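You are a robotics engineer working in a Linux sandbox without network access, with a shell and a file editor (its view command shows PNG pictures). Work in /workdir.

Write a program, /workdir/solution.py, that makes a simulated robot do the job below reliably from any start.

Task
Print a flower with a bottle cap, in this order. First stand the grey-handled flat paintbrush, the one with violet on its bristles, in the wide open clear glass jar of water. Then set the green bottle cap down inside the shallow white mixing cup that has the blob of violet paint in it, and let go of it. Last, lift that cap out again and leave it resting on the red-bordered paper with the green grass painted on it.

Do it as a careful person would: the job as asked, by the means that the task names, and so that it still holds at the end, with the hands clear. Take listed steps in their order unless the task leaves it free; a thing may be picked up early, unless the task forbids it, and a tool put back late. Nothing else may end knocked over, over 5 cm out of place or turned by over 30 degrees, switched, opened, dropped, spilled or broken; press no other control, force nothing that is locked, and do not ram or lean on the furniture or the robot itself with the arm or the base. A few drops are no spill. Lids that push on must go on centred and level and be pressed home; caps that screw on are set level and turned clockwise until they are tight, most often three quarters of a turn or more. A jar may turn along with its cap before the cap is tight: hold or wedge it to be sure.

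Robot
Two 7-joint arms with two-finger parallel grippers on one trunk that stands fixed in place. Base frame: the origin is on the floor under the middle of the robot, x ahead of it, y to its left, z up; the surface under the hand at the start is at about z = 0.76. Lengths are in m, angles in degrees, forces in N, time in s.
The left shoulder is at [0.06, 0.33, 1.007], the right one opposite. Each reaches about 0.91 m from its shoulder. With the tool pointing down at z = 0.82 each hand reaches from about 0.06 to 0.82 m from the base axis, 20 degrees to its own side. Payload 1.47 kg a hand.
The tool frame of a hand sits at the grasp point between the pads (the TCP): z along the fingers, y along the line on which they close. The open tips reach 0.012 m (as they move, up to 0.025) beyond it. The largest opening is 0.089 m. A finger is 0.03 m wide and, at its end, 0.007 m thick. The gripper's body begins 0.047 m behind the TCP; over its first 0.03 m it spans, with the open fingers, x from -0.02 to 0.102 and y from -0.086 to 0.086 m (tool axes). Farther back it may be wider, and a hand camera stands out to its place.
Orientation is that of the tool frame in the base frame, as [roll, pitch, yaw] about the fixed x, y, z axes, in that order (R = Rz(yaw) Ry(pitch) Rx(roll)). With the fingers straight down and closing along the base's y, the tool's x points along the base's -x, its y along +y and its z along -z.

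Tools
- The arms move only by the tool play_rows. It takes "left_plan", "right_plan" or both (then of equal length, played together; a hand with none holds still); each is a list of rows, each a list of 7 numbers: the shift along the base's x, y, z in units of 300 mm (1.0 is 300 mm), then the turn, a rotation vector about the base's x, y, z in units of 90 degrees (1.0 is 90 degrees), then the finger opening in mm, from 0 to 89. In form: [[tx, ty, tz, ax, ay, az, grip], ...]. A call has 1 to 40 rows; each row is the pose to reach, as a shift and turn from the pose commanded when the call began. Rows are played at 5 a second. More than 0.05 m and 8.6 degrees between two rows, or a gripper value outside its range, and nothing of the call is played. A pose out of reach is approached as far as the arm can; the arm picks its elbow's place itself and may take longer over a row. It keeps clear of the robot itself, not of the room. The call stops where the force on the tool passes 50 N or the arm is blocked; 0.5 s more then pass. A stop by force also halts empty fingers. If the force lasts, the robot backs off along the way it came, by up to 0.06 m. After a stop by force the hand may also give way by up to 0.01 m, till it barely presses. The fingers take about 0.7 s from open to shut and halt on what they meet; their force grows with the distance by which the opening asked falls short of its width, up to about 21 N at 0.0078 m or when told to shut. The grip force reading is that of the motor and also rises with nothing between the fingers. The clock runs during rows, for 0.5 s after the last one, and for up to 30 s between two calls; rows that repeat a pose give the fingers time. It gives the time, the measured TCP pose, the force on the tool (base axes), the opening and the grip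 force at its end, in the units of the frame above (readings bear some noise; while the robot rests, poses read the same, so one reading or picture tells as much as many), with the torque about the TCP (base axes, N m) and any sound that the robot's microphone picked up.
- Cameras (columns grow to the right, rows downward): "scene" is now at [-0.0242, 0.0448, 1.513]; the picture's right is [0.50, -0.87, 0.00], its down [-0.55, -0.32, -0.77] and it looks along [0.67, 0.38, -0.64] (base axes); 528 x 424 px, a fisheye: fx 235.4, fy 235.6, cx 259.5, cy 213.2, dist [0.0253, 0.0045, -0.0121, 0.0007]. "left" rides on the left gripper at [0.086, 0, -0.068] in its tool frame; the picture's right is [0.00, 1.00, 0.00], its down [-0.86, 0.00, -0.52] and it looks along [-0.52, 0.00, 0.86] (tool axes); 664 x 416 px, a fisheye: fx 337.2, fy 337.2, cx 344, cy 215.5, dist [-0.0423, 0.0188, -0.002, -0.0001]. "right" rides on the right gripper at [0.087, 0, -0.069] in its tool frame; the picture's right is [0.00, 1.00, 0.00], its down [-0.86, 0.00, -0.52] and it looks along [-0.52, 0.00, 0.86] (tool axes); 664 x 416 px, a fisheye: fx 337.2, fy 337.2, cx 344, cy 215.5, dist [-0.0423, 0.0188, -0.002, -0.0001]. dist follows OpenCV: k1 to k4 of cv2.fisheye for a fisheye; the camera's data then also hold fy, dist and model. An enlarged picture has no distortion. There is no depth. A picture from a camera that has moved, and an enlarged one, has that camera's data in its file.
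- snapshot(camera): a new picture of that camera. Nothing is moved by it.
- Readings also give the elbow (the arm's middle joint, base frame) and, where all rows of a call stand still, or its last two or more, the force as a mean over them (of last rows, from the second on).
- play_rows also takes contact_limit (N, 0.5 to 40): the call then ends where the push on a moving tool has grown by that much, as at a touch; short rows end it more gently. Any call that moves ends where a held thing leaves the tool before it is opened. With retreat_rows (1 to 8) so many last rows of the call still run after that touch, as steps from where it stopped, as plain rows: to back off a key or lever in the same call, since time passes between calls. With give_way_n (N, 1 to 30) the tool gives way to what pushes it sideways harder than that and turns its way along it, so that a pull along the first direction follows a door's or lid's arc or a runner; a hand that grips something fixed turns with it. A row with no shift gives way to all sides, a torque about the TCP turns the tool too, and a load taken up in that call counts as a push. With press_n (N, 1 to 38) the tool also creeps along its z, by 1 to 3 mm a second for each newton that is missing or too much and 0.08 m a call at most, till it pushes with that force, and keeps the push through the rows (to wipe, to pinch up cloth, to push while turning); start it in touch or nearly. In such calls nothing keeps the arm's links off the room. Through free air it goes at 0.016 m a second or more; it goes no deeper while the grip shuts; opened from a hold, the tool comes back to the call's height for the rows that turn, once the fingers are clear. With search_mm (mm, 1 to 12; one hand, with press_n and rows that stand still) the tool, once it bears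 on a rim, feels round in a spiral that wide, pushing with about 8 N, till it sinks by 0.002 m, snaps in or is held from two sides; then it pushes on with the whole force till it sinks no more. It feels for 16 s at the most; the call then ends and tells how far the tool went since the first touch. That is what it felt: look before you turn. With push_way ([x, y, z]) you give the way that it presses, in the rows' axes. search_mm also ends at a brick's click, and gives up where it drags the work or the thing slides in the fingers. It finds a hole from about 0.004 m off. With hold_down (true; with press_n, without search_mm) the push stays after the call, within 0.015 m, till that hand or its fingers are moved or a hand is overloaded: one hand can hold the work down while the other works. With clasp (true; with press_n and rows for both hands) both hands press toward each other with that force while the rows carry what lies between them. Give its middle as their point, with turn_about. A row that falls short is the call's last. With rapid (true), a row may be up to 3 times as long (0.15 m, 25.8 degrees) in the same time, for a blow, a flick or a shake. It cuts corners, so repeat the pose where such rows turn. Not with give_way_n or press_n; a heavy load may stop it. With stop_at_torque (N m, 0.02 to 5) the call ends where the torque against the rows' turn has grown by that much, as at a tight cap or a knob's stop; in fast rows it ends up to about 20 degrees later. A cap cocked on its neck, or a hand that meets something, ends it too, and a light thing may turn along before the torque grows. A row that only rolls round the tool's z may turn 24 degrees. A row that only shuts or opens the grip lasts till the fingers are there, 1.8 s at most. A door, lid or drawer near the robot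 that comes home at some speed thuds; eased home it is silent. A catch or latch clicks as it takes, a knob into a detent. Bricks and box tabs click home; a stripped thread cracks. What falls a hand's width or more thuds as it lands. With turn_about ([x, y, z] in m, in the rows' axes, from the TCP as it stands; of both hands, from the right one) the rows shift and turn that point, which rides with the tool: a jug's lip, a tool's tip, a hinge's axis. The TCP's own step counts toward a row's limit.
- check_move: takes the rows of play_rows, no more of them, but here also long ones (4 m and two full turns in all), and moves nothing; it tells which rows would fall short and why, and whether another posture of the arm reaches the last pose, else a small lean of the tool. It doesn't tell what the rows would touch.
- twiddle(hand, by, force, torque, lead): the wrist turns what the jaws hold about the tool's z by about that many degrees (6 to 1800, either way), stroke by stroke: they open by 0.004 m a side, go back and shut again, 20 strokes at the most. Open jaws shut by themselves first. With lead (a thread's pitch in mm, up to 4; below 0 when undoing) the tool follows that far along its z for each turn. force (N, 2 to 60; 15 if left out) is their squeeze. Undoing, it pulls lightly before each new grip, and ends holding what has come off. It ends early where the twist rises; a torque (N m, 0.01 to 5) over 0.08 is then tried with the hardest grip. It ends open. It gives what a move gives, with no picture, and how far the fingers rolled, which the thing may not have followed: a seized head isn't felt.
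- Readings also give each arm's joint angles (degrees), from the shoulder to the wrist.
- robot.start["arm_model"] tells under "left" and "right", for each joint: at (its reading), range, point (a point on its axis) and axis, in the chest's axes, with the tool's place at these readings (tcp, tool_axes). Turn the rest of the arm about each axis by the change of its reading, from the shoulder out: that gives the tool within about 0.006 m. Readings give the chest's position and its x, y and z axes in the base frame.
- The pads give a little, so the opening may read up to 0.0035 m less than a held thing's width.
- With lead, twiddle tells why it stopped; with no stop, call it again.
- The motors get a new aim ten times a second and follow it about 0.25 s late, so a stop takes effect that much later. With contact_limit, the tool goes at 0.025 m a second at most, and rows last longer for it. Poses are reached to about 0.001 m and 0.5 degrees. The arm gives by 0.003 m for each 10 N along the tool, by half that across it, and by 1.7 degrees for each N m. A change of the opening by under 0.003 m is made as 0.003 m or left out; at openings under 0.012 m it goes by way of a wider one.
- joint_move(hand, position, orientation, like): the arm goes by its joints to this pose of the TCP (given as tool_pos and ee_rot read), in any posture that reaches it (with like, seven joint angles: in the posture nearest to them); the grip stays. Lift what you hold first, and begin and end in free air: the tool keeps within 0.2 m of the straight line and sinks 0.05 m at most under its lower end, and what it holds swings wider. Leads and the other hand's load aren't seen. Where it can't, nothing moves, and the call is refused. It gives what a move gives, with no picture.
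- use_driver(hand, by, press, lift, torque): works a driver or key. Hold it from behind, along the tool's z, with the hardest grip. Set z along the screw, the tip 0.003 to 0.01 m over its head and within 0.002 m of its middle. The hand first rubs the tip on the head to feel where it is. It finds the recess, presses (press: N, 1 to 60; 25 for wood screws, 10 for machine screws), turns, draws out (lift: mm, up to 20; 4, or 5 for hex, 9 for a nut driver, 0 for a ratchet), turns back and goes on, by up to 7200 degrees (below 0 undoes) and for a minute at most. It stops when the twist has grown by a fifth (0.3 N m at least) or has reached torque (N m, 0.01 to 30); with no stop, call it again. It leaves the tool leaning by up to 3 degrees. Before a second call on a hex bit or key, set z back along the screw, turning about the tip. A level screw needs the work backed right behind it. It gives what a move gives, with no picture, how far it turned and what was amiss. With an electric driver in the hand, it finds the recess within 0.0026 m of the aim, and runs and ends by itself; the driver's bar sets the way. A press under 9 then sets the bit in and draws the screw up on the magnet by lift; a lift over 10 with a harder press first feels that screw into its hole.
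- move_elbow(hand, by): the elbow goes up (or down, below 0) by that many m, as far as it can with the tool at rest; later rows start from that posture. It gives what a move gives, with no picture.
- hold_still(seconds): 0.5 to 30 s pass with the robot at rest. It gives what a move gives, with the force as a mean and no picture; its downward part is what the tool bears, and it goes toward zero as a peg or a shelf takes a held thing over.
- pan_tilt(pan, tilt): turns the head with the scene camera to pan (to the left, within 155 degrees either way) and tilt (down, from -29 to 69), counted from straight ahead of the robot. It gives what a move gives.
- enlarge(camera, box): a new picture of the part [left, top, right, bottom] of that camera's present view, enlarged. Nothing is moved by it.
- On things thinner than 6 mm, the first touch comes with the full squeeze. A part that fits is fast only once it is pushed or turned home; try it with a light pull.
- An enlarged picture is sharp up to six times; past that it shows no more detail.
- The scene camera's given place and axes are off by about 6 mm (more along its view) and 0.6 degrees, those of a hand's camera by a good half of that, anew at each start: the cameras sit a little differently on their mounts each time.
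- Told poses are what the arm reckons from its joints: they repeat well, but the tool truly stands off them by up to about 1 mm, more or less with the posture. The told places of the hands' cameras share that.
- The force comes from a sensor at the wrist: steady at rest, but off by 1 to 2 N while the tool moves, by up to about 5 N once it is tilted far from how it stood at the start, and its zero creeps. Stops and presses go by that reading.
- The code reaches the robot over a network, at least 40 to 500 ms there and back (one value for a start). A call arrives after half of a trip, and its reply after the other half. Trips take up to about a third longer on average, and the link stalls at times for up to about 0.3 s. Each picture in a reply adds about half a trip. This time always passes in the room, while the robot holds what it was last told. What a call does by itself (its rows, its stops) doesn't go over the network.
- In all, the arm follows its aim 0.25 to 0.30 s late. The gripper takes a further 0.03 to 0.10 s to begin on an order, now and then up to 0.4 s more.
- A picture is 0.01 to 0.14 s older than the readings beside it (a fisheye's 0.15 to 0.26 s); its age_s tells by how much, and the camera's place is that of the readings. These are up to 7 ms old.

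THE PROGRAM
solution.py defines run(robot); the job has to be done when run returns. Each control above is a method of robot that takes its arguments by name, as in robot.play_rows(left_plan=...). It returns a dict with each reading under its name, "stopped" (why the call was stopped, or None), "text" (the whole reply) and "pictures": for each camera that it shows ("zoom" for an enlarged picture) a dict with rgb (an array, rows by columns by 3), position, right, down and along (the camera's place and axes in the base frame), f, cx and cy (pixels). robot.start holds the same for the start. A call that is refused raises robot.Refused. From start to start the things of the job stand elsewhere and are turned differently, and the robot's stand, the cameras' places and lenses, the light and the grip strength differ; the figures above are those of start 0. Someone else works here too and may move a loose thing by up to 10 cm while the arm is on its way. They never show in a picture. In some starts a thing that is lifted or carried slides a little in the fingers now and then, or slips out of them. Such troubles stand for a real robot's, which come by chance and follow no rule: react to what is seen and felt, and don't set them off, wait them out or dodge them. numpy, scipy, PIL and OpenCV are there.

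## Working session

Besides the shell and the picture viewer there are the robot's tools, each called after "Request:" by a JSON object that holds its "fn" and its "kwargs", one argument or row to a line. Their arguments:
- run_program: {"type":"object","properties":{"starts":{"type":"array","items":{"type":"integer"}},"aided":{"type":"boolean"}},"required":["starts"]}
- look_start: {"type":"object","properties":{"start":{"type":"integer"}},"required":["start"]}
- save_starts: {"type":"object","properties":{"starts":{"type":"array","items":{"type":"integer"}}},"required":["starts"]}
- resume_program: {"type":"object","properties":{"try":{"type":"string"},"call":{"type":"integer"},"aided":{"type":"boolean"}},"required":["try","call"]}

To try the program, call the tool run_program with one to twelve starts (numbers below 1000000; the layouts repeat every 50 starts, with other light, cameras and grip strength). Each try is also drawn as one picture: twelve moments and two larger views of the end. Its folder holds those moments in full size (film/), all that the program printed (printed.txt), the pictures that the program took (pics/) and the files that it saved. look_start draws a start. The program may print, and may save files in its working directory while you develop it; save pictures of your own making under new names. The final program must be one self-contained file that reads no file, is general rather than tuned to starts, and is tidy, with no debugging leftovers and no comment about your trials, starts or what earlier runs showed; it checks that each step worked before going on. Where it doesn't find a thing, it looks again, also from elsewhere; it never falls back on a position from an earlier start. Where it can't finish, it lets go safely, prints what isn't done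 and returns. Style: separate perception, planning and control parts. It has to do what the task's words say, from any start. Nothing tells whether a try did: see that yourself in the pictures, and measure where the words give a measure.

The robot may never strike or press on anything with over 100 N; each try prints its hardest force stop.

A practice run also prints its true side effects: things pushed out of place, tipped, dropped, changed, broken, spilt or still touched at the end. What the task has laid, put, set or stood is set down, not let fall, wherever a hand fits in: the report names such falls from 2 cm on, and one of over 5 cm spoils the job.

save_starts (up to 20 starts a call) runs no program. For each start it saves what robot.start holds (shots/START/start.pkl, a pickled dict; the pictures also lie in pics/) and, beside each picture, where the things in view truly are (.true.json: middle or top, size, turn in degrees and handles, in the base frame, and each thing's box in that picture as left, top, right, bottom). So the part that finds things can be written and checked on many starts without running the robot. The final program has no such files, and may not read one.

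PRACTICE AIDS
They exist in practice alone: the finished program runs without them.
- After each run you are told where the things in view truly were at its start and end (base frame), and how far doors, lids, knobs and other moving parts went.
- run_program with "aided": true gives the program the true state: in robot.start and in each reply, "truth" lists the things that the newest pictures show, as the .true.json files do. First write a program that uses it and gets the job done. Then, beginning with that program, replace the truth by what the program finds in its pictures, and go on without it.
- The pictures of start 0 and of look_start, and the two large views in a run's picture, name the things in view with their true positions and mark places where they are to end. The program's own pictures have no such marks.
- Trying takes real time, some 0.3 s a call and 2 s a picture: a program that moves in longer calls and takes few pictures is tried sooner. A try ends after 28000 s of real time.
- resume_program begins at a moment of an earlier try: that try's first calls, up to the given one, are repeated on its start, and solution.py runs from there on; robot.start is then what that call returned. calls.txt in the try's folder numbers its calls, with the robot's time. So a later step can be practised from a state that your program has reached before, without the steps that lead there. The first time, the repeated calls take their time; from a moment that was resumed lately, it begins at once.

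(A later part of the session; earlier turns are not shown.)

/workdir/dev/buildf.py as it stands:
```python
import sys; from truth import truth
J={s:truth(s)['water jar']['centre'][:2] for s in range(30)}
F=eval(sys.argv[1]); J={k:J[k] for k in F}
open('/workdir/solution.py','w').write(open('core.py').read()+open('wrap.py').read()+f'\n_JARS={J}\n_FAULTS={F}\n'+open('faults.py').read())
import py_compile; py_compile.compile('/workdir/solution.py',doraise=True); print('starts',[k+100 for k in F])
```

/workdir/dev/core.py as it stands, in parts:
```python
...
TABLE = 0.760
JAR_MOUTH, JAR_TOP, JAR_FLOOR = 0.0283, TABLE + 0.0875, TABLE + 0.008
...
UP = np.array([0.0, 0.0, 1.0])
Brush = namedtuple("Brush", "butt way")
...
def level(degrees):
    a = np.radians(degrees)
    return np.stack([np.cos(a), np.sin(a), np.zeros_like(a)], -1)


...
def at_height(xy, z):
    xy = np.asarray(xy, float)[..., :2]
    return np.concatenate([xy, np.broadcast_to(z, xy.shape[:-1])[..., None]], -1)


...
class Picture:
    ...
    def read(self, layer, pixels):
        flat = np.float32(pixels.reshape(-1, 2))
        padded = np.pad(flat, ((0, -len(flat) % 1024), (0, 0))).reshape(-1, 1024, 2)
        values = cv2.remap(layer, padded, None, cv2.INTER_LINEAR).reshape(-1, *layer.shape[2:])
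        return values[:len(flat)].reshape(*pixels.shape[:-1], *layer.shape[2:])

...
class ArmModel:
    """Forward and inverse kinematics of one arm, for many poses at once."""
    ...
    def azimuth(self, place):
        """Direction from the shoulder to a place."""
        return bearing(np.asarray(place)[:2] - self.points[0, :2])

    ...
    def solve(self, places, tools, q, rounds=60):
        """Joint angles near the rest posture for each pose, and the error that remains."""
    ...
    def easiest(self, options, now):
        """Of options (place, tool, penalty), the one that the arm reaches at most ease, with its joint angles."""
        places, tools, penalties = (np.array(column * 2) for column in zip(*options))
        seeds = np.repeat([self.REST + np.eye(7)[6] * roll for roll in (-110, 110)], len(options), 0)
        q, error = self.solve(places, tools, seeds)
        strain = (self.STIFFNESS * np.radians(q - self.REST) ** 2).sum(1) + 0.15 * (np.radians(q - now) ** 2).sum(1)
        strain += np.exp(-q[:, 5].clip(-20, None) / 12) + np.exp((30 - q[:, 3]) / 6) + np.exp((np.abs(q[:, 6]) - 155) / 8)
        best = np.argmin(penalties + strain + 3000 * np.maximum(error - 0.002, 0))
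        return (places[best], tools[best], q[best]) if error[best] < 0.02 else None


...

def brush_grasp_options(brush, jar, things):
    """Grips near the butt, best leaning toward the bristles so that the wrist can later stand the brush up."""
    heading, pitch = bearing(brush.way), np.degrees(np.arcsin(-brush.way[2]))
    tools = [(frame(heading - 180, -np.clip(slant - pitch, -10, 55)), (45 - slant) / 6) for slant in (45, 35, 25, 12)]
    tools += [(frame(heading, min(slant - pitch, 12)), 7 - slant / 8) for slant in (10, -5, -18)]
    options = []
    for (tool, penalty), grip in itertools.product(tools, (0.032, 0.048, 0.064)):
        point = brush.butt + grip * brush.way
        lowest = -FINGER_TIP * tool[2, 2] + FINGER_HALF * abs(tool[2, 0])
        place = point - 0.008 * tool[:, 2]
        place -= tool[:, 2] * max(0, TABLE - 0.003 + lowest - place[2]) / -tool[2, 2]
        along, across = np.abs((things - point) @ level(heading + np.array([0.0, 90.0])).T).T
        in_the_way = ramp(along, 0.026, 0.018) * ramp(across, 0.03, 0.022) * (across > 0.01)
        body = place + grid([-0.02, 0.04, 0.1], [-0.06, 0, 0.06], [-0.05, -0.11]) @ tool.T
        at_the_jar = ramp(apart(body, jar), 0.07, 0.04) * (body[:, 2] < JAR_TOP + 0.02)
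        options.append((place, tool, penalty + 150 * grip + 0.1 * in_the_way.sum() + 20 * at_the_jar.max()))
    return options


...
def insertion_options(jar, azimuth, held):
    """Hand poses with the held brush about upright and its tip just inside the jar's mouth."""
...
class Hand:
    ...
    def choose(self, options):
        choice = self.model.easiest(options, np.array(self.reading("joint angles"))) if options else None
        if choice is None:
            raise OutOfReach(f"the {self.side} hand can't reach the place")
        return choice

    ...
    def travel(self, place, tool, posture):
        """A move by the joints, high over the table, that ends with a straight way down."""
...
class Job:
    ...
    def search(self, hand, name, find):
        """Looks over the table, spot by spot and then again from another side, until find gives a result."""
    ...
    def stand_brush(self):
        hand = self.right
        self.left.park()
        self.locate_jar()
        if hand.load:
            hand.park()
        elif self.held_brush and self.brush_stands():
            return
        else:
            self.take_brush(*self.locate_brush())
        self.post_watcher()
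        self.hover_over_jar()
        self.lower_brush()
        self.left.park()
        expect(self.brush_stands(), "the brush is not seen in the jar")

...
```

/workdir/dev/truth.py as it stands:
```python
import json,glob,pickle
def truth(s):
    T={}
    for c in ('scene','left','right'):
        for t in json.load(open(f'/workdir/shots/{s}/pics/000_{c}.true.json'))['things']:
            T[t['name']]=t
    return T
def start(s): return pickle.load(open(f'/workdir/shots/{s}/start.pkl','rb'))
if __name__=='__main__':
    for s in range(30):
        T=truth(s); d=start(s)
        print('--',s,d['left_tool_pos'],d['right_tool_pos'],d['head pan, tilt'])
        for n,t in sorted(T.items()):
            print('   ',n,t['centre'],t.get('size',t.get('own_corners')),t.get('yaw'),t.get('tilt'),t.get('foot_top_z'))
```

```bash
cd /workdir/dev; cat > el.py <<'E'
import sys,glob,re,ast,numpy as np
for d in sorted(sum([glob.glob(f'/workdir/runs/{a}*') for a in sys.argv[1:]],[])):
    L=open(d+'/log.txt').read().split('\n'); out={'l':[],'r':[]}
    for l in L:
        m=re.search(r'^(\d+) \S+ \S+ ([lr]) (\[.*?\]) (\[.*?\]) q (\[.*?\])',l)
        if m: out[m.group(2)].append((ast.literal_eval(m.group(5))[3],int(m.group(1)),m.group(3)))
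    print(d.split('/')[-1],min(out['l']),min(out['r']),[l.split()[0] for l in L if 'REFUSED' in l])
E
python3 el.py 012 013 015; grep -h -B2 -A3 REFUSED ../runs/013*/log.txt ../runs/015_start113/log.txt | grep -v '^ ' | cut -c1-170
```

```text
012_start58 (80, 75, '[0.6395, 0.1587, 0.9801]') (68, 20, '[0.8011, -0.1532, 1.0879]') []
012_start60 (75, 75, '[0.6354, 0.1073, 0.9795]') (73, 20, '[0.8062, -0.3754, 1.0883]') []
012_start61 (58, 76, '[0.6897, 0.1557, 0.98]') (63, 21, '[0.8328, -0.2733, 1.0881]') ['20']
012_start62 (24, 75, '[0.69, 0.0564, 0.9795]') (82, 20, '[0.7795, -0.312, 1.0882]') []
012_start63 (49, 76, '[0.6899, 0.1049, 0.9796]') (37, 21, '[0.8604, -0.1987, 1.0883]') ['20']
012_start65 (74, 75, '[0.6385, 0.1069, 0.9803]') (83, 20, '[0.7748, -0.2801, 1.0884]') []
012_start67 (65, 53, '[0.5839, -0.0881, 0.8698]') (79, 20, '[0.7806, -0.2141, 1.0893]') []
012_start68 (74, 75, '[0.6384, 0.1074, 0.9793]') (74, 20, '[0.7807, -0.1416, 1.0884]') []
012_start69 (74, 75, '[0.6385, 0.1068, 0.9798]') (94, 20, '[0.7135, -0.1424, 1.0894]') []
012_start70 (65, 53, '[0.584, -0.0891, 0.8695]') (89, 20, '[0.7466, -0.209, 1.089]') []
012_start71 (95, 80, '[0.5859, 0.1562, 0.9799]') (75, 25, '[0.7456, -0.0424, 1.089]') []
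012_start74 (94, 75, '[0.5884, 0.158, 0.9795]') (67, 20, '[0.7779, -0.0671, 1.0889]') []
013_start51 (95, 21, '[0.6251, 0.1495, 1.2452]') (88, 24, '[0.7586, -0.3426, 1.0886]') []
013_start52 (73, 79, '[0.6415, 0.1072, 0.98]') (78, 20, '[0.7619, -0.1165, 1.0892]') []
013_start53 (44, 39, '[0.7336, 0.3517, 0.9797]') (81, 20, '[0.7391, -0.0835, 1.09]') []
013_start54 (64, 79, '[0.6403, 0.056, 0.9794]') (71, 20, '[0.8015, -0.2011, 1.0882]') []
013_start55 (81, 62, '[0.5339, -0.0874, 0.8706]') (84, 20, '[0.7709, -0.2866, 1.0895]') []
013_start56 (94, 88, '[0.5889, 0.1569, 0.9803]') (88, 20, '[0.7585, -0.2853, 1.0886]') []
013_start57 (80, 84, '[0.6371, 0.1549, 0.9798]') (70, 25, '[0.8151, -0.3448, 1.0882]') []
013_start59 (49, 80, '[0.69, 0.1062, 0.9796]') (57, 21, '[0.8443, -0.3123, 1.0882]') ['20']
013_start64 (89, 79, '[0.5886, 0.1022, 0.98]') (88, 20, '[0.7152, -0.0869, 1.0884]') []
013_start66 (65, 83, '[0.6408, 0.0584, 0.9798]') (75, 24, '[0.7939, -0.4443, 1.088]') []
013_start73 (81, 64, '[0.5341, -0.0881, 0.8703]') (22, 28, '[0.9057, -0.2217, 1.0847]') ['25']
013_start79 (28, 39, '[0.7169, 0.1342, 0.9801]') (68, 20, '[0.8188, -0.2654, 1.0892]') []
015_start100 (79, 115, '[0.6393, 0.1531, 0.9797]') (68, 24, '[0.8047, -0.1675, 1.0887]') []
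015_start101 (79, 89, '[0.6498, -0.128, 1.087]') (89, 28, '[0.756, -0.3426, 1.088]') []
015_start102 (123, 18, '[0.5793, 0.1308, 1.1202]') (18, 89, '[0.7752, -0.2429, 0.922]') ['43', '65', '87', '109', '131']
015_start107 (74, 39, '[0.6866, -0.1321, 1.0701]') (72, 43, '[0.8091, -0.3437, 1.0913]') []
015_start108 (79, 112, '[0.6389, 0.156, 0.9794]') (45, 44, '[0.6217, -0.0542, 0.9797]') []
015_start110 (65, 68, '[0.6904, -0.1601, 1.0697]') (21, 60, '[0.7273, -0.2749, 0.8909]') ['49']
015_start112 (28, 85, '[0.688, 0.0554, 0.9796]') (88, 26, '[0.7896, -0.3185, 1.0976]') []
015_start113 (49, 96, '[0.6913, 0.1062, 0.9795]') (38, 39, '[0.863, -0.2011, 1.087]') ['36']
19 29.4 play_ r [0.5852, -0.1338, 0.9806] [180, -43, 66] q [16, 4, -5, 121, 57, 42, -95] F [0.5, -0.9, -0.4] o 0.0062  
20 joint_move REFUSED it found no way there; nothing moved
21 33.6 play_ r [0.8443, -0.3123, 1.0882] [-180, 44, 151] q [15, 41, -15, 57, -20, 47, -136] F [-0.5, 0.8, -0.8] o 0.0062  
22 enlarge left
--
24 40.5 play_ r [0.4866, -0.1813, 0.9807] [180, -42, 66] q [-2, -16, 8, 141, 57, 47, -98] F [-0.7, -0.6, 0.2] o 0.0068  
25 joint_move REFUSED it found no way there; nothing moved
26 45.2 play_ r [0.9038, -0.2202, 1.0843] [-180, 52, 165] q [11, 61, 4, 28, -34, 47, -140] F [0.0, -1.2, -0.1] o 0.0068  
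27 enlarge left
--
35 58.1 play_ r [0.5852, -0.1346, 0.9801] [180, -44, 65] q [28, 3, -17, 122, 58, 42, -95] F [0.6, -0.2, -0.4] o 0.0067  
36 joint_move REFUSED it found no way there; nothing moved
37 62.7 play_ r [0.8613, -0.1996, 1.0885] [180, 44, 160] q [23, 53, -24, 39, -7, 53, -142] F [-0.1, -0.1, -0.9] o 0.0067  
38 enlarge left
```

```bash
cd /workdir/dev; sed -i 's|np.exp((30 - q\[:, 3\]) / 6)|np.exp((42 - q[:, 3]) / 6)|' core.py; cat > reach2.py <<'E'
import numpy as np, sys
from truth import *
import core
from core import *
d=start(0); M=ArmModel(d,'right'); now=np.array([20,10,0,100,0,60,0.]); jar=np.array([0.9,-0.55,JAR_TOP])
for lift in (0,0.1):
  print('lift',lift)
  for (x,y) in [(0.45,-0.05),(0.6,-0.05),(0.68,-0.23),(0.75,-0.19),(0.8,-0.3),(0.68,0.1)]:
    row=''
    for h in range(0,360,30):
        way=level(float(h)); b=Brush(np.array([x,y,TABLE+0.004])-way*0.09,way)
        c=M.easiest([(p+lift*UP,t,k) for p,t,k in brush_grasp_options(b,jar,np.zeros((0,3)))],now)
        if c is None: row+='    --      '; continue
        q,e=M.solve(np.array([c[0]+(0.1-2*lift)*UP]),c[1][None],c[2][None])
        row+=' %s%2d e%3d/%3d%s'%('f' if (c[1].T@way)[0]<0 else ' ',round(np.degrees(np.arccos(-c[1][2,2]))),c[2][3],q[0,3],'!' if e[0]>0.01 else ' ')
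    print((x,y)); print(row)
for jar in [(0.8,-0.2),(0.86,-0.2),(0.906,-0.22),(0.94,-0.23),(0.79,-0.445),(0.94,-0.4),(1.0,-0.25)]:
    jar=at_height(jar,JAR_TOP); out=[]
    for s,f in ((45,1),(25,1),(12,1),(10,-1),(-18,-1)):
        w=np.array([f*np.cos(np.radians(s)),0,np.sin(np.radians(s))]); held=Brush(np.array([0,0,0.008])-0.032*w,w)
        c=M.easiest(insertion_options(jar,M.azimuth(jar),held),now)
        if c is None: out.append(None); continue
        q,e=M.solve(np.array([c[0]-0.09*c[1]@w]),c[1][None],c[2][None])
        out.append((round(np.degrees(np.arccos(-c[1][2,2]))),int(c[2][3]),int(q[0,3]),round(e[0]*300)))
    print(jar[:2],out)
E
python3 reach2.py
```

```text
lift 0
(0.45, -0.05)
  45 e148/152   12 e149/146   45 e152/156   45 e138/139   45 e113/112   45 e 81/ 79   35 e 66/ 60  f10 e 99/ 94  f10 e101/ 96   45 e 67/ 64   45 e102/100   45 e129/129 
(0.6, -0.05)
  45 e127/131   25 e134/133   45 e126/130   45 e107/107   45 e 67/ 66  f10 e 69/ 63  f10 e 51/ 40  f10 e 43/ 28! f10 e 54/ 44   25 e 49/ 38   45 e 76/ 75   45 e112/112 
(0.68, -0.23)
  25 e129/128   25 e126/124   45 e113/114   45 e 80/ 79   25 e 46/ 34  f10 e 44/ 28! f 5 e 73/ 68  f 5 e 74/ 69  f10 e 54/ 45   35 e 55/ 50   45 e 96/ 95   45 e119/122 
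(0.75, -0.19)
  25 e111/109   35 e117/116   45 e 98/ 99   45 e 52/ 51  f 5 e 41/ 28! f18 e 62/ 57  f18 e 64/ 61  f18 e 64/ 60  f18 e 61/ 56  f 5 e 45/ 31   45 e 69/ 68   45 e103/105 
(0.8, -0.3)
  35 e110/111   45 e109/111   45 e 78/ 78     --       f18 e 41/ 28! f18 e 48/ 42  f18 e 38/ 28! f18 e 49/ 43  f18 e 36/ 28!    --        45 e 71/ 71   45 e106/107 
(0.68, 0.1)
  45 e 96/ 98   35 e107/107   45 e107/109   45 e 77/ 77     --          --       f18 e 46/ 40  f18 e 40/ 30  f18 e 50/ 45  f18 e 28/ 28!    --        45 e 60/ 60 
lift 0.1
(0.45, -0.05)
  45 e152/148   35 e166/165   45 e156/152   45 e139/138   45 e112/113   45 e 79/ 81   35 e 60/ 66  f10 e 94/ 99  f10 e 96/101   45 e 64/ 67   45 e100/102   45 e129/129 
(0.6, -0.05)
  45 e131/127   35 e141/140   45 e130/126   45 e107/107   45 e 66/ 67  f10 e 63/ 69  f10 e 40/ 51  f 5 e 76/ 81  f10 e 44/ 54  f10 e 67/ 73   45 e 75/ 76   45 e112/112 
(0.68, -0.23)
  35 e134/135   35 e129/122   45 e114/113   45 e 79/ 80  f10 e 62/ 68  f 5 e 71/ 76  f 5 e 68/ 73  f 5 e 69/ 74  f10 e 45/ 54   35 e 50/ 55   45 e 95/ 96   45 e122/119 
(0.75, -0.19)
  35 e118/118   35 e115/117   45 e 99/ 98   45 e 51/ 52  f18 e 50/ 56  f18 e 57/ 62  f18 e 61/ 64  f18 e 60/ 64  f18 e 56/ 61  f18 e 48/ 54   45 e 68/ 69   45 e105/103 
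(0.8, -0.3)
  35 e111/111   45 e105/100   45 e 78/ 78     --          --       f18 e 42/ 48  f18 e 47/ 52  f18 e 43/ 49  f18 e 35/ 45     --        45 e 71/ 71   45 e103/102 
(0.68, 0.1)
  45 e 98/ 97   35 e107/107   45 e104/107   45 e 77/ 77     --          --       f18 e 40/ 46  f18 e 49/ 54  f18 e 45/ 50     --          --        45 e 60/ 60 
[ 0.8 -0.2] [(44, 82, 72, 0), (64, 89, 86, 0), (76, 91, 88, 0), (72, 86, 81, 0), (88, 81, 70, 0)]
[ 0.86 -0.2 ] [(48, 67, 58, 0), (64, 72, 67, 0), (76, 73, 70, 0), (68, 63, 52, 0), (88, 57, 39, 0)]
[ 0.906 -0.22 ] [(52, 56, 49, 0), (64, 55, 46, 0), (76, 57, 52, 0), (72, 51, 32, 0), (88, 30, 28, 67)]
[ 0.94 -0.23] [(56, 56, 56, 0), (72, 52, 52, 0), (80, 46, 44, 0), (76, 44, 28, 20), None]
[ 0.79  -0.445] [(44, 85, 76, 0), (64, 93, 89, 0), (76, 95, 91, 0), (72, 90, 84, 0), (88, 85, 74, 0)]
[ 0.94 -0.4 ] [(56, 58, 57, 0), (72, 53, 53, 0), (80, 48, 46, 0), (80, 45, 41, 0), None]
[ 1.   -0.25] [(64, 48, 59, 0), (84, 43, 56, 0), None, None, None]
```

```bash
cd /workdir/dev; python3 - <<'E'
s=open('core.py').read()
s=s.replace('''def brush_grasp_options(brush, jar, things):
    """Grips near the butt, best leaning toward the bristles so that the wrist can later stand the brush up."""''','''def brush_grasp_options(brush, jar, things, lift):
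    """Poses this far over a grip near the butt, best leaning toward the bristles so that they can later point down."""''')
s=s.replace("options.append((place, tool, penalty + 150 * grip + 0.1 * in_the_way.sum() + 20 * at_the_jar.max()))",
"options.append((place + lift, tool, penalty + 150 * grip + 0.1 * in_the_way.sum() + 20 * at_the_jar.max()))")
s=s.replace('''        hand = self.right
        place, tool, posture = hand.choose(brush_grasp_options(brush, self.places["jar"], things))
        hand.grip = 30.0
        hand.travel(place + 0.1 * UP, tool, posture)
''','''        hand, lift = self.right, 0.1 * UP
        above, tool, posture = hand.choose(brush_grasp_options(brush, self.places["jar"], things, lift))
        place, hand.grip = above - lift, 30.0
        hand.travel(above, tool, posture)
''')
open('core.py','w').write(s)
E
python3 buildf.py "{2:('slip',0.75),3:('cap',(0.04,-0.03)),4:('cup',(0.05,0.03)),5:('paper',(0.06,0.06)),6:('capslip',0.0,(0.0,0.0)),9:('capslip',0.5,(0.0,0.0)),11:('capslip',1.0,(0.0,0.015)),14:('capslip2',(0.0,0.0)),15:('capslip2',(-0.08,0.05)),16:('blind',)}"
```

```text
starts [102, 103, 104, 105, 106, 109, 111, 114, 115, 116]
```

Request:
{"fn": "run_program", "kwargs": {
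  "starts": [102,103,104,105,106,109,111,114,115,116],
  "aided": true
}}

```text
start 102: the program ran to its end; ended at 197 s after 115 calls; force stops 0; side effects: none; picture: runs/016_start102/film.png
truly, at the start (base frame, m): wide flat paintbrush middle [0.563, -0.071, 0.794], turned 65.0 degrees; water jar middle [0.758, -0.116, 0.804], turned -14.0 degrees; bottle cap middle [0.564, 0.176, 0.766], turned -163.0 degrees; mixing cup middle [0.581, -0.037, 0.776], turned -90.0 degrees; grass painting middle [0.611, 0.049, 0.76], its own corners [[0.537, 0.153, 0.76], [0.54, -0.058, 0.76], [0.688, -0.055, 0.76], [0.687, 0.155, 0.76]], 100% lying open; paint jar lid middle [0.64, 0.265, 0.765], turned -70.0 degrees; violet paint jar middle [0.605, 0.033, 0.779], turned -98.0 degrees; paint jar lid middle [0.715, 0.235, 0.794], turned -80.0 degrees; blank drawing sheet middle [0.595, 0.435, 0.76], its own corners [[0.514, 0.534, 0.76], [0.529, 0.325, 0.76], [0.676, 0.335, 0.76], [0.662, 0.545, 0.76]], 100% lying open; white paint jar middle [0.715, 0.235, 0.779], turned -80.0 degrees; spare mixing cup middle [0.61, -0.255, 0.775], turned -50.0 degrees
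truly, at the end (base frame, m): wide flat paintbrush middle [0.774, -0.104, 0.846], turned -135.0 degrees; water jar middle [0.758, -0.116, 0.804], turned -14.0 degrees; bottle cap middle [0.641, 0.108, 0.767], turned -97.0 degrees; mixing cup middle [0.584, -0.036, 0.775], turned -91.0 degrees; grass painting middle [0.611, 0.049, 0.76], its own corners [[0.538, 0.153, 0.76], [0.54, -0.058, 0.76], [0.687, -0.056, 0.76], [0.688, 0.154, 0.76]], 100% lying open; sponge middle [0.58, -0.51, 0.776]; blank drawing sheet middle [0.595, 0.435, 0.76], its own corners [[0.514, 0.534, 0.76], [0.529, 0.325, 0.76], [0.676, 0.335, 0.76], [0.662, 0.545, 0.76]], 100% lying open; fine liner brush middle [0.62, -0.39, 0.77], turned 0.0 degrees; round paintbrush middle [0.622, -0.35, 0.771], turned 0.0 degrees; spare mixing cup middle [0.61, -0.255, 0.775], turned -50.0 degrees; spare paint drawer middle [0.453, -0.33, 0.656], slid to 0.0 (shut 0.0, open 0.32); brush rest middle [0.675, -0.37, 0.77], turned -90.0 degrees
truly, parts that move: spare paint drawer slides from 0 (shut) to 320 (open) mm: 0 at the start, 0 to 0 on the way, 0 at the end
Setback: the brush has slipped out of the fingers.
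Done: stand the brush in the water jar
Done: set the cap down in the mixing cup
Done: leave the cap on the grass paper

start 103: the program ran to its end; ended at 190 s after 123 calls; force stops 0; side effects: none; picture: runs/016_start103/film.png
truly, at the start (base frame, m): wide flat paintbrush middle [0.563, -0.021, 0.794], turned 66.0 degrees; water jar middle [0.737, -0.085, 0.804], turned 136.0 degrees; bottle cap middle [0.731, 0.353, 0.766], turned -117.0 degrees; mixing cup middle [0.583, 0.013, 0.775], turned -90.0 degrees; grass painting middle [0.611, 0.099, 0.76], its own corners [[0.537, 0.203, 0.76], [0.54, -0.008, 0.76], [0.688, -0.005, 0.76], [0.687, 0.205, 0.76]], 100% lying open; spare mixing cup middle [0.61, -0.205, 0.775], turned -50.0 degrees; violet paint jar middle [0.605, 0.083, 0.779], turned -98.0 degrees
truly, at the end (base frame, m): wide flat paintbrush middle [0.755, -0.092, 0.845], turned 165.0 degrees; water jar middle [0.737, -0.085, 0.804], turned 136.0 degrees; bottle cap middle [0.583, 0.009, 0.769], turned -146.0 degrees; mixing cup middle [0.583, 0.012, 0.775], turned -93.0 degrees; grass painting middle [0.611, 0.099, 0.76], its own corners [[0.537, 0.203, 0.76], [0.54, -0.008, 0.76], [0.688, -0.005, 0.76], [0.687, 0.205, 0.76]], 100% lying open; sponge middle [0.58, -0.46, 0.776]; blank drawing sheet middle [0.595, 0.485, 0.76], its own corners [[0.514, 0.584, 0.76], [0.529, 0.375, 0.76], [0.676, 0.385, 0.76], [0.662, 0.595, 0.76]], 100% lying open; fine liner brush middle [0.62, -0.34, 0.77], turned 0.0 degrees; round paintbrush middle [0.622, -0.3, 0.771], turned 0.0 degrees; paint jar lid middle [0.64, 0.315, 0.765], turned -70.0 degrees; pen drawer middle [0.454, 0.48, 0.656], slid to 0.0 (shut 0.0,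 open 0.32)
truly, parts that move: pen drawer slides from 0 (shut) to 320 (open) mm: 0 at the start, 0 to 0 on the way, 0 at the end; spare paint drawer slides from 0 (shut) to 320 (open) mm: 0 at the start, 0 to 0 on the way, 0 at the end
Done: stand the brush in the water jar
Setback: the fingers did not close on the cap.
Done: set the cap down in the mixing cup
Setback: a finger met something beside the cap.
Setback: a finger met something beside the cap.
Setback: a finger met something beside the cap.
Setback: a finger met something beside the cap.
Setback: a finger met something beside the cap.
Setback: a finger met something beside the cap.
Not done: leave the cap on the grass paper

start 104: the program ran to its end; ended at 127 s after 88 calls; force stops 0; side effects: none; picture: runs/016_start104/film.png
truly, at the start (base frame, m): wide flat paintbrush middle [0.563, -0.121, 0.794], turned 66.0 degrees; water jar middle [0.801, -0.203, 0.804], turned -61.0 degrees; bottle cap middle [0.491, 0.154, 0.766], turned -91.0 degrees; mixing cup middle [0.583, -0.087, 0.775], turned -90.0 degrees; grass painting middle [0.611, -0.001, 0.76], its own corners [[0.537, 0.103, 0.76], [0.54, -0.108, 0.76], [0.688, -0.105, 0.76], [0.687, 0.105, 0.76]], 100% lying open; spare mixing cup middle [0.61, -0.305, 0.775], turned -50.0 degrees; round paintbrush middle [0.622, -0.4, 0.771], turned 0.0 degrees; fine liner brush middle [0.62, -0.44, 0.77], turned 0.0 degrees; brush rest middle [0.675, -0.42, 0.77], turned -90.0 degrees; violet paint jar middle [0.605, -0.017, 0.779], turned -98.0 degrees
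truly, at the end (base frame, m): wide flat paintbrush middle [0.817, -0.214, 0.845], turned 143.0 degrees; water jar middle [0.801, -0.203, 0.804], turned -61.0 degrees; bottle cap middle [0.636, 0.055, 0.767], turned -94.0 degrees; mixing cup middle [0.582, -0.088, 0.775], turned -89.0 degrees; grass painting middle [0.611, 0.0, 0.76], its own corners [[0.537, 0.103, 0.76], [0.54, -0.108, 0.76], [0.688, -0.104, 0.76], [0.687, 0.105, 0.76]], 100% lying open; blank drawing sheet middle [0.595, 0.385, 0.76], its own corners [[0.514, 0.484, 0.76], [0.529, 0.275, 0.76], [0.676, 0.285, 0.76], [0.662, 0.495, 0.76]], 100% lying open; sponge middle [0.58, -0.56, 0.776]; fine liner brush middle [0.62, -0.44, 0.77], turned 0.0 degrees; round paintbrush middle [0.622, -0.4, 0.771], turned 0.0 degrees; spare mixing cup middle [0.61, -0.305, 0.775], turned -50.0 degrees; postcard-size canvas board middle [0.565, 0.625, 0.762], turned -95.0 degrees; pen drawer middle [0.454, 0.38, 0.656], slid to 0.0 (shut 0.0, open 0.32); spare paint drawer middle [0.453, -0.38, 0.656], slid to 0.0 (shut 0.0, open 0.32); brush rest middle [0.675, -0.42, 0.77], turned -90.0 degrees
truly, parts that move: pen drawer slides from 0 (shut) to 320 (open) mm: 0 at the start, 0 to 0 on the way, 0 at the end; spare paint drawer slides from 0 (shut) to 320 (open) mm: 0 at the start, 0 to 0 on the way, 0 at the end
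Done: stand the brush in the water jar
Setback: the cap did not meet the cup's floor.
Done: set the cap down in the mixing cup
Done: leave the cap on the grass paper

start 105: the program ran to its end; ended at 193 s after 106 calls; force stops 0; side effects: none; picture: runs/016_start105/film.png
truly, at the start (base frame, m): wide flat paintbrush middle [0.513, -0.121, 0.794], turned 66.0 degrees; water jar middle [0.772, -0.29, 0.804], turned 98.0 degrees; bottle cap middle [0.331, 0.269, 0.766], turned 141.0 degrees; mixing cup middle [0.533, -0.087, 0.775], turned -90.0 degrees; grass painting middle [0.561, -0.001, 0.76], its own corners [[0.487, 0.103, 0.76], [0.49, -0.108, 0.76], [0.638, -0.105, 0.76], [0.637, 0.105, 0.76]], 100% lying open; spare mixing cup middle [0.56, -0.305, 0.775], turned -50.0 degrees; round paintbrush middle [0.572, -0.4, 0.771], turned 0.0 degrees; fine liner brush middle [0.57, -0.44, 0.77], turned 0.0 degrees; violet paint jar middle [0.555, -0.017, 0.779], turned -98.0 degrees; brush rest middle [0.625, -0.42, 0.77], turned -90.0 degrees
truly, at the end (base frame, m): water jar middle [0.772, -0.29, 0.804], turned 98.0 degrees; bottle cap middle [0.588, 0.056, 0.767], turned -169.0 degrees; mixing cup middle [0.531, -0.089, 0.775], turned -91.0 degrees; grass painting middle [0.561, -0.001, 0.76], its own corners [[0.488, 0.103, 0.76], [0.49, -0.108, 0.76], [0.637, -0.105, 0.76], [0.638, 0.105, 0.76]], 100% lying open; blank drawing sheet middle [0.545, 0.385, 0.76], its own corners [[0.464, 0.484, 0.76], [0.479, 0.275, 0.76], [0.626, 0.285, 0.76], [0.612, 0.495, 0.76]], 100% lying open; fine liner brush middle [0.57, -0.44, 0.77], turned 0.0 degrees; sponge middle [0.53, -0.56, 0.776]; round paintbrush middle [0.572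, -0.4, 0.771], turned 0.0 degrees; spare mixing cup middle [0.56, -0.305, 0.775], turned -50.0 degrees; brush rest middle [0.625, -0.42, 0.77], turned -90.0 degrees; postcard-size canvas board middle [0.515, 0.625, 0.762], turned -95.0 degrees; paint jar lid middle [0.59, 0.215, 0.765], turned -70.0 degrees; pen cap middle [0.625, 0.593, 0.766], turned 5.0 degrees
truly, parts that move: desk fan vanes turns from 0 (shut) to 180 (open) degrees: 0 at the start, 0 to 0 on the way, 0 at the end
Done: stand the brush in the water jar
Done: set the cap down in the mixing cup
Setback: the cap is not seen on the paper.
Done: leave the cap on the grass paper

start 106: the program ran to its end; ended at 186 s after 111 calls; force stops 0; side effects: none; picture: runs/016_start106/film.png
truly, at the start (base frame, m): wide flat paintbrush middle [0.513, -0.021, 0.794], turned 66.0 degrees; water jar middle [0.757, -0.285, 0.804], turned 151.0 degrees; bottle cap middle [0.438, 0.517, 0.766], turned 155.0 degrees; mixing cup middle [0.533, 0.013, 0.775], turned -90.0 degrees; grass painting middle [0.561, 0.099, 0.76], its own corners [[0.487, 0.203, 0.76], [0.49, -0.008, 0.76], [0.638, -0.005, 0.76], [0.637, 0.205, 0.76]], 100% lying open; spare mixing cup middle [0.56, -0.205, 0.775], turned -50.0 degrees; violet paint jar middle [0.555, 0.083, 0.779], turned -98.0 degrees; round paintbrush middle [0.572, -0.3, 0.771], turned 0.0 degrees; fine liner brush middle [0.57, -0.34, 0.77], turned 0.0 degrees; paint jar lid middle [0.59, 0.315, 0.765], turned -70.0 degrees; paint jar lid middle [0.665, 0.285, 0.794], turned -80.0 degrees
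truly, at the end (base frame, m): water jar middle [0.757, -0.285, 0.804], turned 151.0 degrees; bottle cap middle [0.589, 0.156, 0.767], turned 148.0 degrees; mixing cup middle [0.532, 0.013, 0.775], turned -90.0 degrees; grass painting middle [0.561, 0.1, 0.76], its own corners [[0.488, 0.203, 0.76], [0.491, -0.007, 0.76], [0.638, -0.004, 0.76], [0.637, 0.206, 0.76]], 100% lying open; sponge middle [0.53, -0.46, 0.776]; blank drawing sheet middle [0.545, 0.485, 0.76], its own corners [[0.464, 0.584, 0.76], [0.479, 0.375, 0.76], [0.626, 0.385, 0.76], [0.612, 0.595, 0.76]], 100% lying open; fine liner brush middle [0.57, -0.34, 0.77], turned 0.0 degrees; round paintbrush middle [0.572, -0.3, 0.771], turned 0.0 degrees; paint jar lid middle [0.59, 0.315, 0.765], turned -70.0 degrees; brush rest middle [0.625, -0.32, 0.77], turned -90.0 degrees; spare mixing cup middle [0.56, -0.205, 0.775], turned -50.0 degrees; paint jar lid middle [0.665, 0.285, 0.794], turned -80.0 degrees
truly, parts that move: desk fan vanes turns from 0 (shut) to 180 (open) degrees: 0 at the start, 0 to 0 on the way, 0 at the end; desk fan speed dial turns from 0 (shut) to 120 (open) degrees: 0 at the start, 0 to 0 on the way, 0 at the end
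Done: stand the brush in the water jar
Setback: the cap has slipped out of the fingers.
Done: set the cap down in the mixing cup
Done: leave the cap on the grass paper

start 109: the program ran to its end; ended at 168 s after 101 calls; force stops 0; side effects: none; picture: runs/016_start109/film.png
truly, at the start (base frame, m): wide flat paintbrush middle [0.613, -0.071, 0.794], turned 66.0 degrees; water jar middle [0.842, -0.313, 0.804], turned 97.0 degrees; bottle cap middle [0.481, 0.063, 0.766], turned -61.0 degrees; mixing cup middle [0.633, -0.037, 0.775], turned -90.0 degrees; grass painting middle [0.661, 0.049, 0.76], its own corners [[0.587, 0.153, 0.76], [0.59, -0.058, 0.76], [0.738, -0.055, 0.76], [0.737, 0.155, 0.76]], 100% lying open; violet paint jar middle [0.655, 0.033, 0.779], turned -98.0 degrees; paint jar lid middle [0.69, 0.265, 0.765], turned -70.0 degrees; spare mixing cup middle [0.66, -0.255, 0.775], turned -50.0 degrees; paint jar lid middle [0.765, 0.235, 0.794], turned -80.0 degrees; white paint jar middle [0.765, 0.235, 0.779], turned -80.0 degrees
truly, at the end (base frame, m): water jar middle [0.842, -0.313, 0.804], turned 97.0 degrees; bottle cap middle [0.686, 0.107, 0.767], turned -65.0 degrees; mixing cup middle [0.632, -0.037, 0.775], turned -90.0 degrees; grass painting middle [0.661, 0.049, 0.76], its own corners [[0.588, 0.153, 0.76], [0.59, -0.058, 0.76], [0.738, -0.055, 0.76], [0.737, 0.155, 0.76]], 100% lying open; sponge middle [0.63, -0.51, 0.776]; blank drawing sheet middle [0.645, 0.435, 0.76], its own corners [[0.564, 0.534, 0.76], [0.579, 0.325, 0.76], [0.726, 0.335, 0.76], [0.712, 0.545, 0.76]], 100% lying open; fine liner brush middle [0.67, -0.39, 0.77], turned 0.0 degrees; round paintbrush middle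 [0.672, -0.35, 0.771], turned 0.0 degrees; pen drawer middle [0.504, 0.43, 0.656], slid to 0.0 (shut 0.0, open 0.32)
truly, parts that move: pen drawer slides from 0 (shut) to 320 (open) mm: 0 at the start, 0 to 0 on the way, 0 at the end; spare paint drawer slides from 0 (shut) to 320 (open) mm: 0 at the start, 0 to 0 on the way, 0 at the end
Done: stand the brush in the water jar
Setback: the cap has slipped out of the fingers.
Done: set the cap down in the mixing cup
Done: leave the cap on the grass paper

start 111: the program ran to its end; ended at 168 s after 107 calls; force stops 0; side effects: none; picture: runs/016_start111/film.png
truly, at the start (base frame, m): wide flat paintbrush middle [0.613, -0.021, 0.794], turned 66.0 degrees; water jar middle [0.832, -0.274, 0.804], turned 6.0 degrees; bottle cap middle [0.512, 0.296, 0.766], turned 58.0 degrees; mixing cup middle [0.633, 0.013, 0.775], turned -90.0 degrees; grass painting middle [0.661, 0.099, 0.76], its own corners [[0.587, 0.203, 0.76], [0.59, -0.008, 0.76], [0.738, -0.005, 0.76], [0.737, 0.205, 0.76]], 100% lying open; violet paint jar middle [0.655, 0.083, 0.779], turned -98.0 degrees; paint jar lid middle [0.69, 0.315, 0.765], turned -70.0 degrees
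truly, at the end (base frame, m): wide flat paintbrush middle [0.851, -0.272, 0.845], turned -172.0 degrees; water jar middle [0.832, -0.274, 0.804], turned 6.0 degrees; bottle cap middle [0.682, 0.157, 0.767], turned 120.0 degrees; mixing cup middle [0.635, 0.013, 0.775], turned -90.0 degrees; grass painting middle [0.661, 0.1, 0.76], its own corners [[0.587, 0.203, 0.76], [0.591, -0.008, 0.76], [0.738, -0.004, 0.76], [0.737, 0.205, 0.76]], 100% lying open; sponge middle [0.63, -0.46, 0.776]; blank drawing sheet middle [0.645, 0.485, 0.76], its own corners [[0.564, 0.584, 0.76], [0.579, 0.375, 0.76], [0.726, 0.385, 0.76], [0.712, 0.595, 0.76]], 100% lying open; fine liner brush middle [0.67, -0.34, 0.77], turned 0.0 degrees
truly, parts that move: spare paint drawer slides from 0 (shut) to 320 (open) mm: 0 at the start, 0 to 0 on the way, 0 at the end; pen drawer slides from 0 (shut) to 320 (open) mm: 0 at the start, 0 to 0 on the way, 0 at the end
Done: stand the brush in the water jar
Setback: the cap has slipped out of the fingers.
Done: set the cap down in the mixing cup
Done: leave the cap on the grass paper

start 114: the program ran to its end; ended at 160 s after 96 calls; force stops 0; side effects: none; picture: runs/016_start114/film.png
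truly, at the start (base frame, m): wide flat paintbrush middle [0.513, -0.071, 0.794], turned 65.0 degrees; water jar middle [0.712, -0.091, 0.804], turned 109.0 degrees; bottle cap middle [0.467, 0.058, 0.766], turned 115.0 degrees; mixing cup middle [0.532, -0.037, 0.775], turned -90.0 degrees; grass painting middle [0.561, 0.049, 0.76], its own corners [[0.487, 0.153, 0.76], [0.49, -0.058, 0.76], [0.638, -0.055, 0.76], [0.637, 0.155, 0.76]], 100% lying open; violet paint jar middle [0.555, 0.033, 0.779], turned -98.0 degrees; paint jar lid middle [0.59, 0.265, 0.765], turned -70.0 degrees; paint jar lid middle [0.665, 0.235, 0.794], turned -80.0 degrees; spare mixing cup middle [0.56, -0.255, 0.775], turned -50.0 degrees
truly, at the end (base frame, m): wide flat paintbrush middle [0.731, -0.092, 0.845], turned 177.0 degrees; water jar middle [0.712, -0.091, 0.804], turned 109.0 degrees; bottle cap middle [0.588, 0.107, 0.767], turned 84.0 degrees; mixing cup middle [0.532, -0.037, 0.775], turned -91.0 degrees; grass painting middle [0.561, 0.05, 0.76], its own corners [[0.488, 0.153, 0.76], [0.491, -0.058, 0.76], [0.638, -0.054, 0.76], [0.637, 0.155, 0.76]], 100% lying open; sponge middle [0.53, -0.51, 0.776]; blank drawing sheet middle [0.545, 0.435, 0.76], its own corners [[0.464, 0.534, 0.76], [0.479, 0.325, 0.76], [0.626, 0.335, 0.76], [0.612, 0.545, 0.76]], 100% lying open; fine liner brush middle [0.57, -0.39, 0.77], turned 0.0 degrees; round paintbrush middle [0.572, -0.35, 0.771], turned 0.0 degrees; spare mixing cup middle [0.56, -0.255, 0.775], turned -50.0 degrees; brush rest middle [0.625, -0.37, 0.77], turned -90.0 degrees; paint jar lid middle [0.59, 0.265, 0.765], turned -70.0 degrees; spare paint drawer middle [0.403, -0.33, 0.656], slid to 0.0 (shut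 0.0, open 0.32); postcard-size canvas board middle [0.515, 0.675, 0.762], turned -95.0 degrees
truly, parts that move: spare paint drawer slides from 0 (shut) to 320 (open) mm: 0 at the start, 0 to 0 on the way, 0 at the end
Done: stand the brush in the water jar
Done: set the cap down in the mixing cup
Setback: the cap has slipped out of the fingers.
Done: leave the cap on the grass paper

start 115: the program ran to its end; ended at 143 s after 98 calls; force stops 0; side effects: none; picture: runs/016_start115/film.png
truly, at the start (base frame, m): wide flat paintbrush middle [0.563, -0.071, 0.794], turned 66.0 degrees; water jar middle [0.776, -0.28, 0.804], turned 42.0 degrees; bottle cap middle [0.412, 0.158, 0.766], turned 155.0 degrees; mixing cup middle [0.583, -0.037, 0.775], turned -90.0 degrees; grass painting middle [0.611, 0.05, 0.76], its own corners [[0.537, 0.153, 0.76], [0.54, -0.058, 0.76], [0.688, -0.054, 0.76], [0.687, 0.155, 0.76]], 100% lying open; violet paint jar middle [0.605, 0.033, 0.779], turned -98.0 degrees; paint jar lid middle [0.64, 0.265, 0.765], turned -70.0 degrees; paint jar lid middle [0.715, 0.235, 0.794], turned -80.0 degrees; white paint jar middle [0.715, 0.235, 0.779], turned -80.0 degrees; spare mixing cup middle [0.61, -0.255, 0.775], turned -50.0 degrees; blank drawing sheet middle [0.595, 0.435, 0.76], its own corners [[0.514, 0.535, 0.76], [0.529, 0.325, 0.76], [0.676, 0.335, 0.76], [0.661, 0.545, 0.76]], 100% lying open
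truly, at the end (base frame, m): wide flat paintbrush middle [0.791, -0.292, 0.845], turned 147.0 degrees; water jar middle [0.776, -0.28, 0.804], turned 42.0 degrees; bottle cap middle [0.64, 0.106, 0.767], turned 143.0 degrees; mixing cup middle [0.581, -0.04, 0.775], turned -89.0 degrees; grass painting middle [0.611, 0.049, 0.76], its own corners [[0.537, 0.152, 0.76], [0.54, -0.058, 0.76], [0.687, -0.055, 0.76], [0.687, 0.154, 0.76]], 100% lying open; sponge middle [0.58, -0.51, 0.776]; blank drawing sheet middle [0.595, 0.435, 0.76], its own corners [[0.514, 0.535, 0.76], [0.529, 0.325, 0.76], [0.676, 0.335, 0.76], [0.661, 0.545, 0.76]], 100% lying open; fine liner brush middle [0.621, -0.39, 0.77], turned 0.0 degrees; round paintbrush middle [0.622, -0.35, 0.771], turned 0.0 degrees; spare mixing cup middle [0.61, -0.255, 0.775], turned -50.0 degrees; pen drawer middle [0.454, 0.43, 0.656], slid to 0.0 (shut 0.0, open 0.32); spare paint drawer middle [0.454, -0.33, 0.656], slid to 0.0 (shut 0.0, open 0.32); brush rest middle [0.675, -0.37, 0.77], turned -90.0 degrees; paint jar lid middle [0.64, 0.265, 0.765], turned -70.0 degrees
truly, parts that move: pen drawer slides from 0 (shut) to 320 (open) mm: 0 at the start, 0 to 0 on the way, 0 at the end; spare paint drawer slides from 0 (shut) to 320 (open) mm: 0 at the start, 0 to 0 on the way, 0 at the end
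Done: stand the brush in the water jar
Done: set the cap down in the mixing cup
Setback: the cap has slipped out of the fingers.
Done: leave the cap on the grass paper

start 116: the program ran to its end; ended at 214 s after 110 calls; force stops 0; side effects: none; picture: runs/016_start116/film.png
truly, at the start (base frame, m): wide flat paintbrush middle [0.563, -0.121, 0.794], turned 66.0 degrees; water jar middle [0.792, -0.445, 0.804], turned 14.0 degrees; bottle cap middle [0.391, 0.153, 0.766], turned 50.0 degrees; mixing cup middle [0.583, -0.087, 0.775], turned -90.0 degrees; grass painting middle [0.611, -0.001, 0.76], its own corners [[0.537, 0.103, 0.76], [0.54, -0.108, 0.76], [0.688, -0.105, 0.76], [0.687, 0.105, 0.76]], 100% lying open; violet paint jar middle [0.605, -0.017, 0.779], turned -98.0 degrees; paint jar lid middle [0.64, 0.215, 0.765], turned -70.0 degrees; paint jar lid middle [0.715, 0.185, 0.794], turned -80.0 degrees
truly, at the end (base frame, m): wide flat paintbrush middle [0.55, -0.148, 0.786], turned 65.0 degrees; water jar middle [0.792, -0.445, 0.804], turned 14.0 degrees; bottle cap middle [0.391, 0.153, 0.766], turned 50.0 degrees; mixing cup middle [0.583, -0.086, 0.775], turned -89.0 degrees; grass painting middle [0.611, -0.001, 0.76], its own corners [[0.537, 0.103, 0.76], [0.54, -0.108, 0.76], [0.688, -0.105, 0.76], [0.687, 0.105, 0.76]], 100% lying open; blank drawing sheet middle [0.595, 0.385, 0.76], its own corners [[0.514, 0.484, 0.76], [0.529, 0.275, 0.76], [0.676, 0.285, 0.76], [0.662, 0.495, 0.76]], 100% lying open; sponge middle [0.58, -0.56, 0.776]; fine liner brush middle [0.62, -0.44, 0.77], turned 0.0 degrees; round paintbrush middle [0.622, -0.4, 0.771], turned 0.0 degrees; spare mixing cup middle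 [0.61, -0.305, 0.775], turned -50.0 degrees; postcard-size canvas board middle [0.565, 0.625, 0.762], turned -95.0 degrees; pen drawer middle [0.454, 0.38, 0.656], slid to 0.0 (shut 0.0, open 0.32); brush rest middle [0.675, -0.42, 0.77], turned -90.0 degrees
truly, parts that move: pen drawer slides from 0 (shut) to 320 (open) mm: 0 at the start, 0 to 0 on the way, 0 at the end
Setback: the bristles are not seen.
Setback: the bristles are not seen.
Setback: the bristles are not seen.
Setback: the bristles are not seen.
Setback: the bristles are not seen.
Setback: the bristles are not seen.
Not done: stand the brush in the water jar
Not done: set the cap down in the mixing cup
Not done: leave the cap on the grass paper
```

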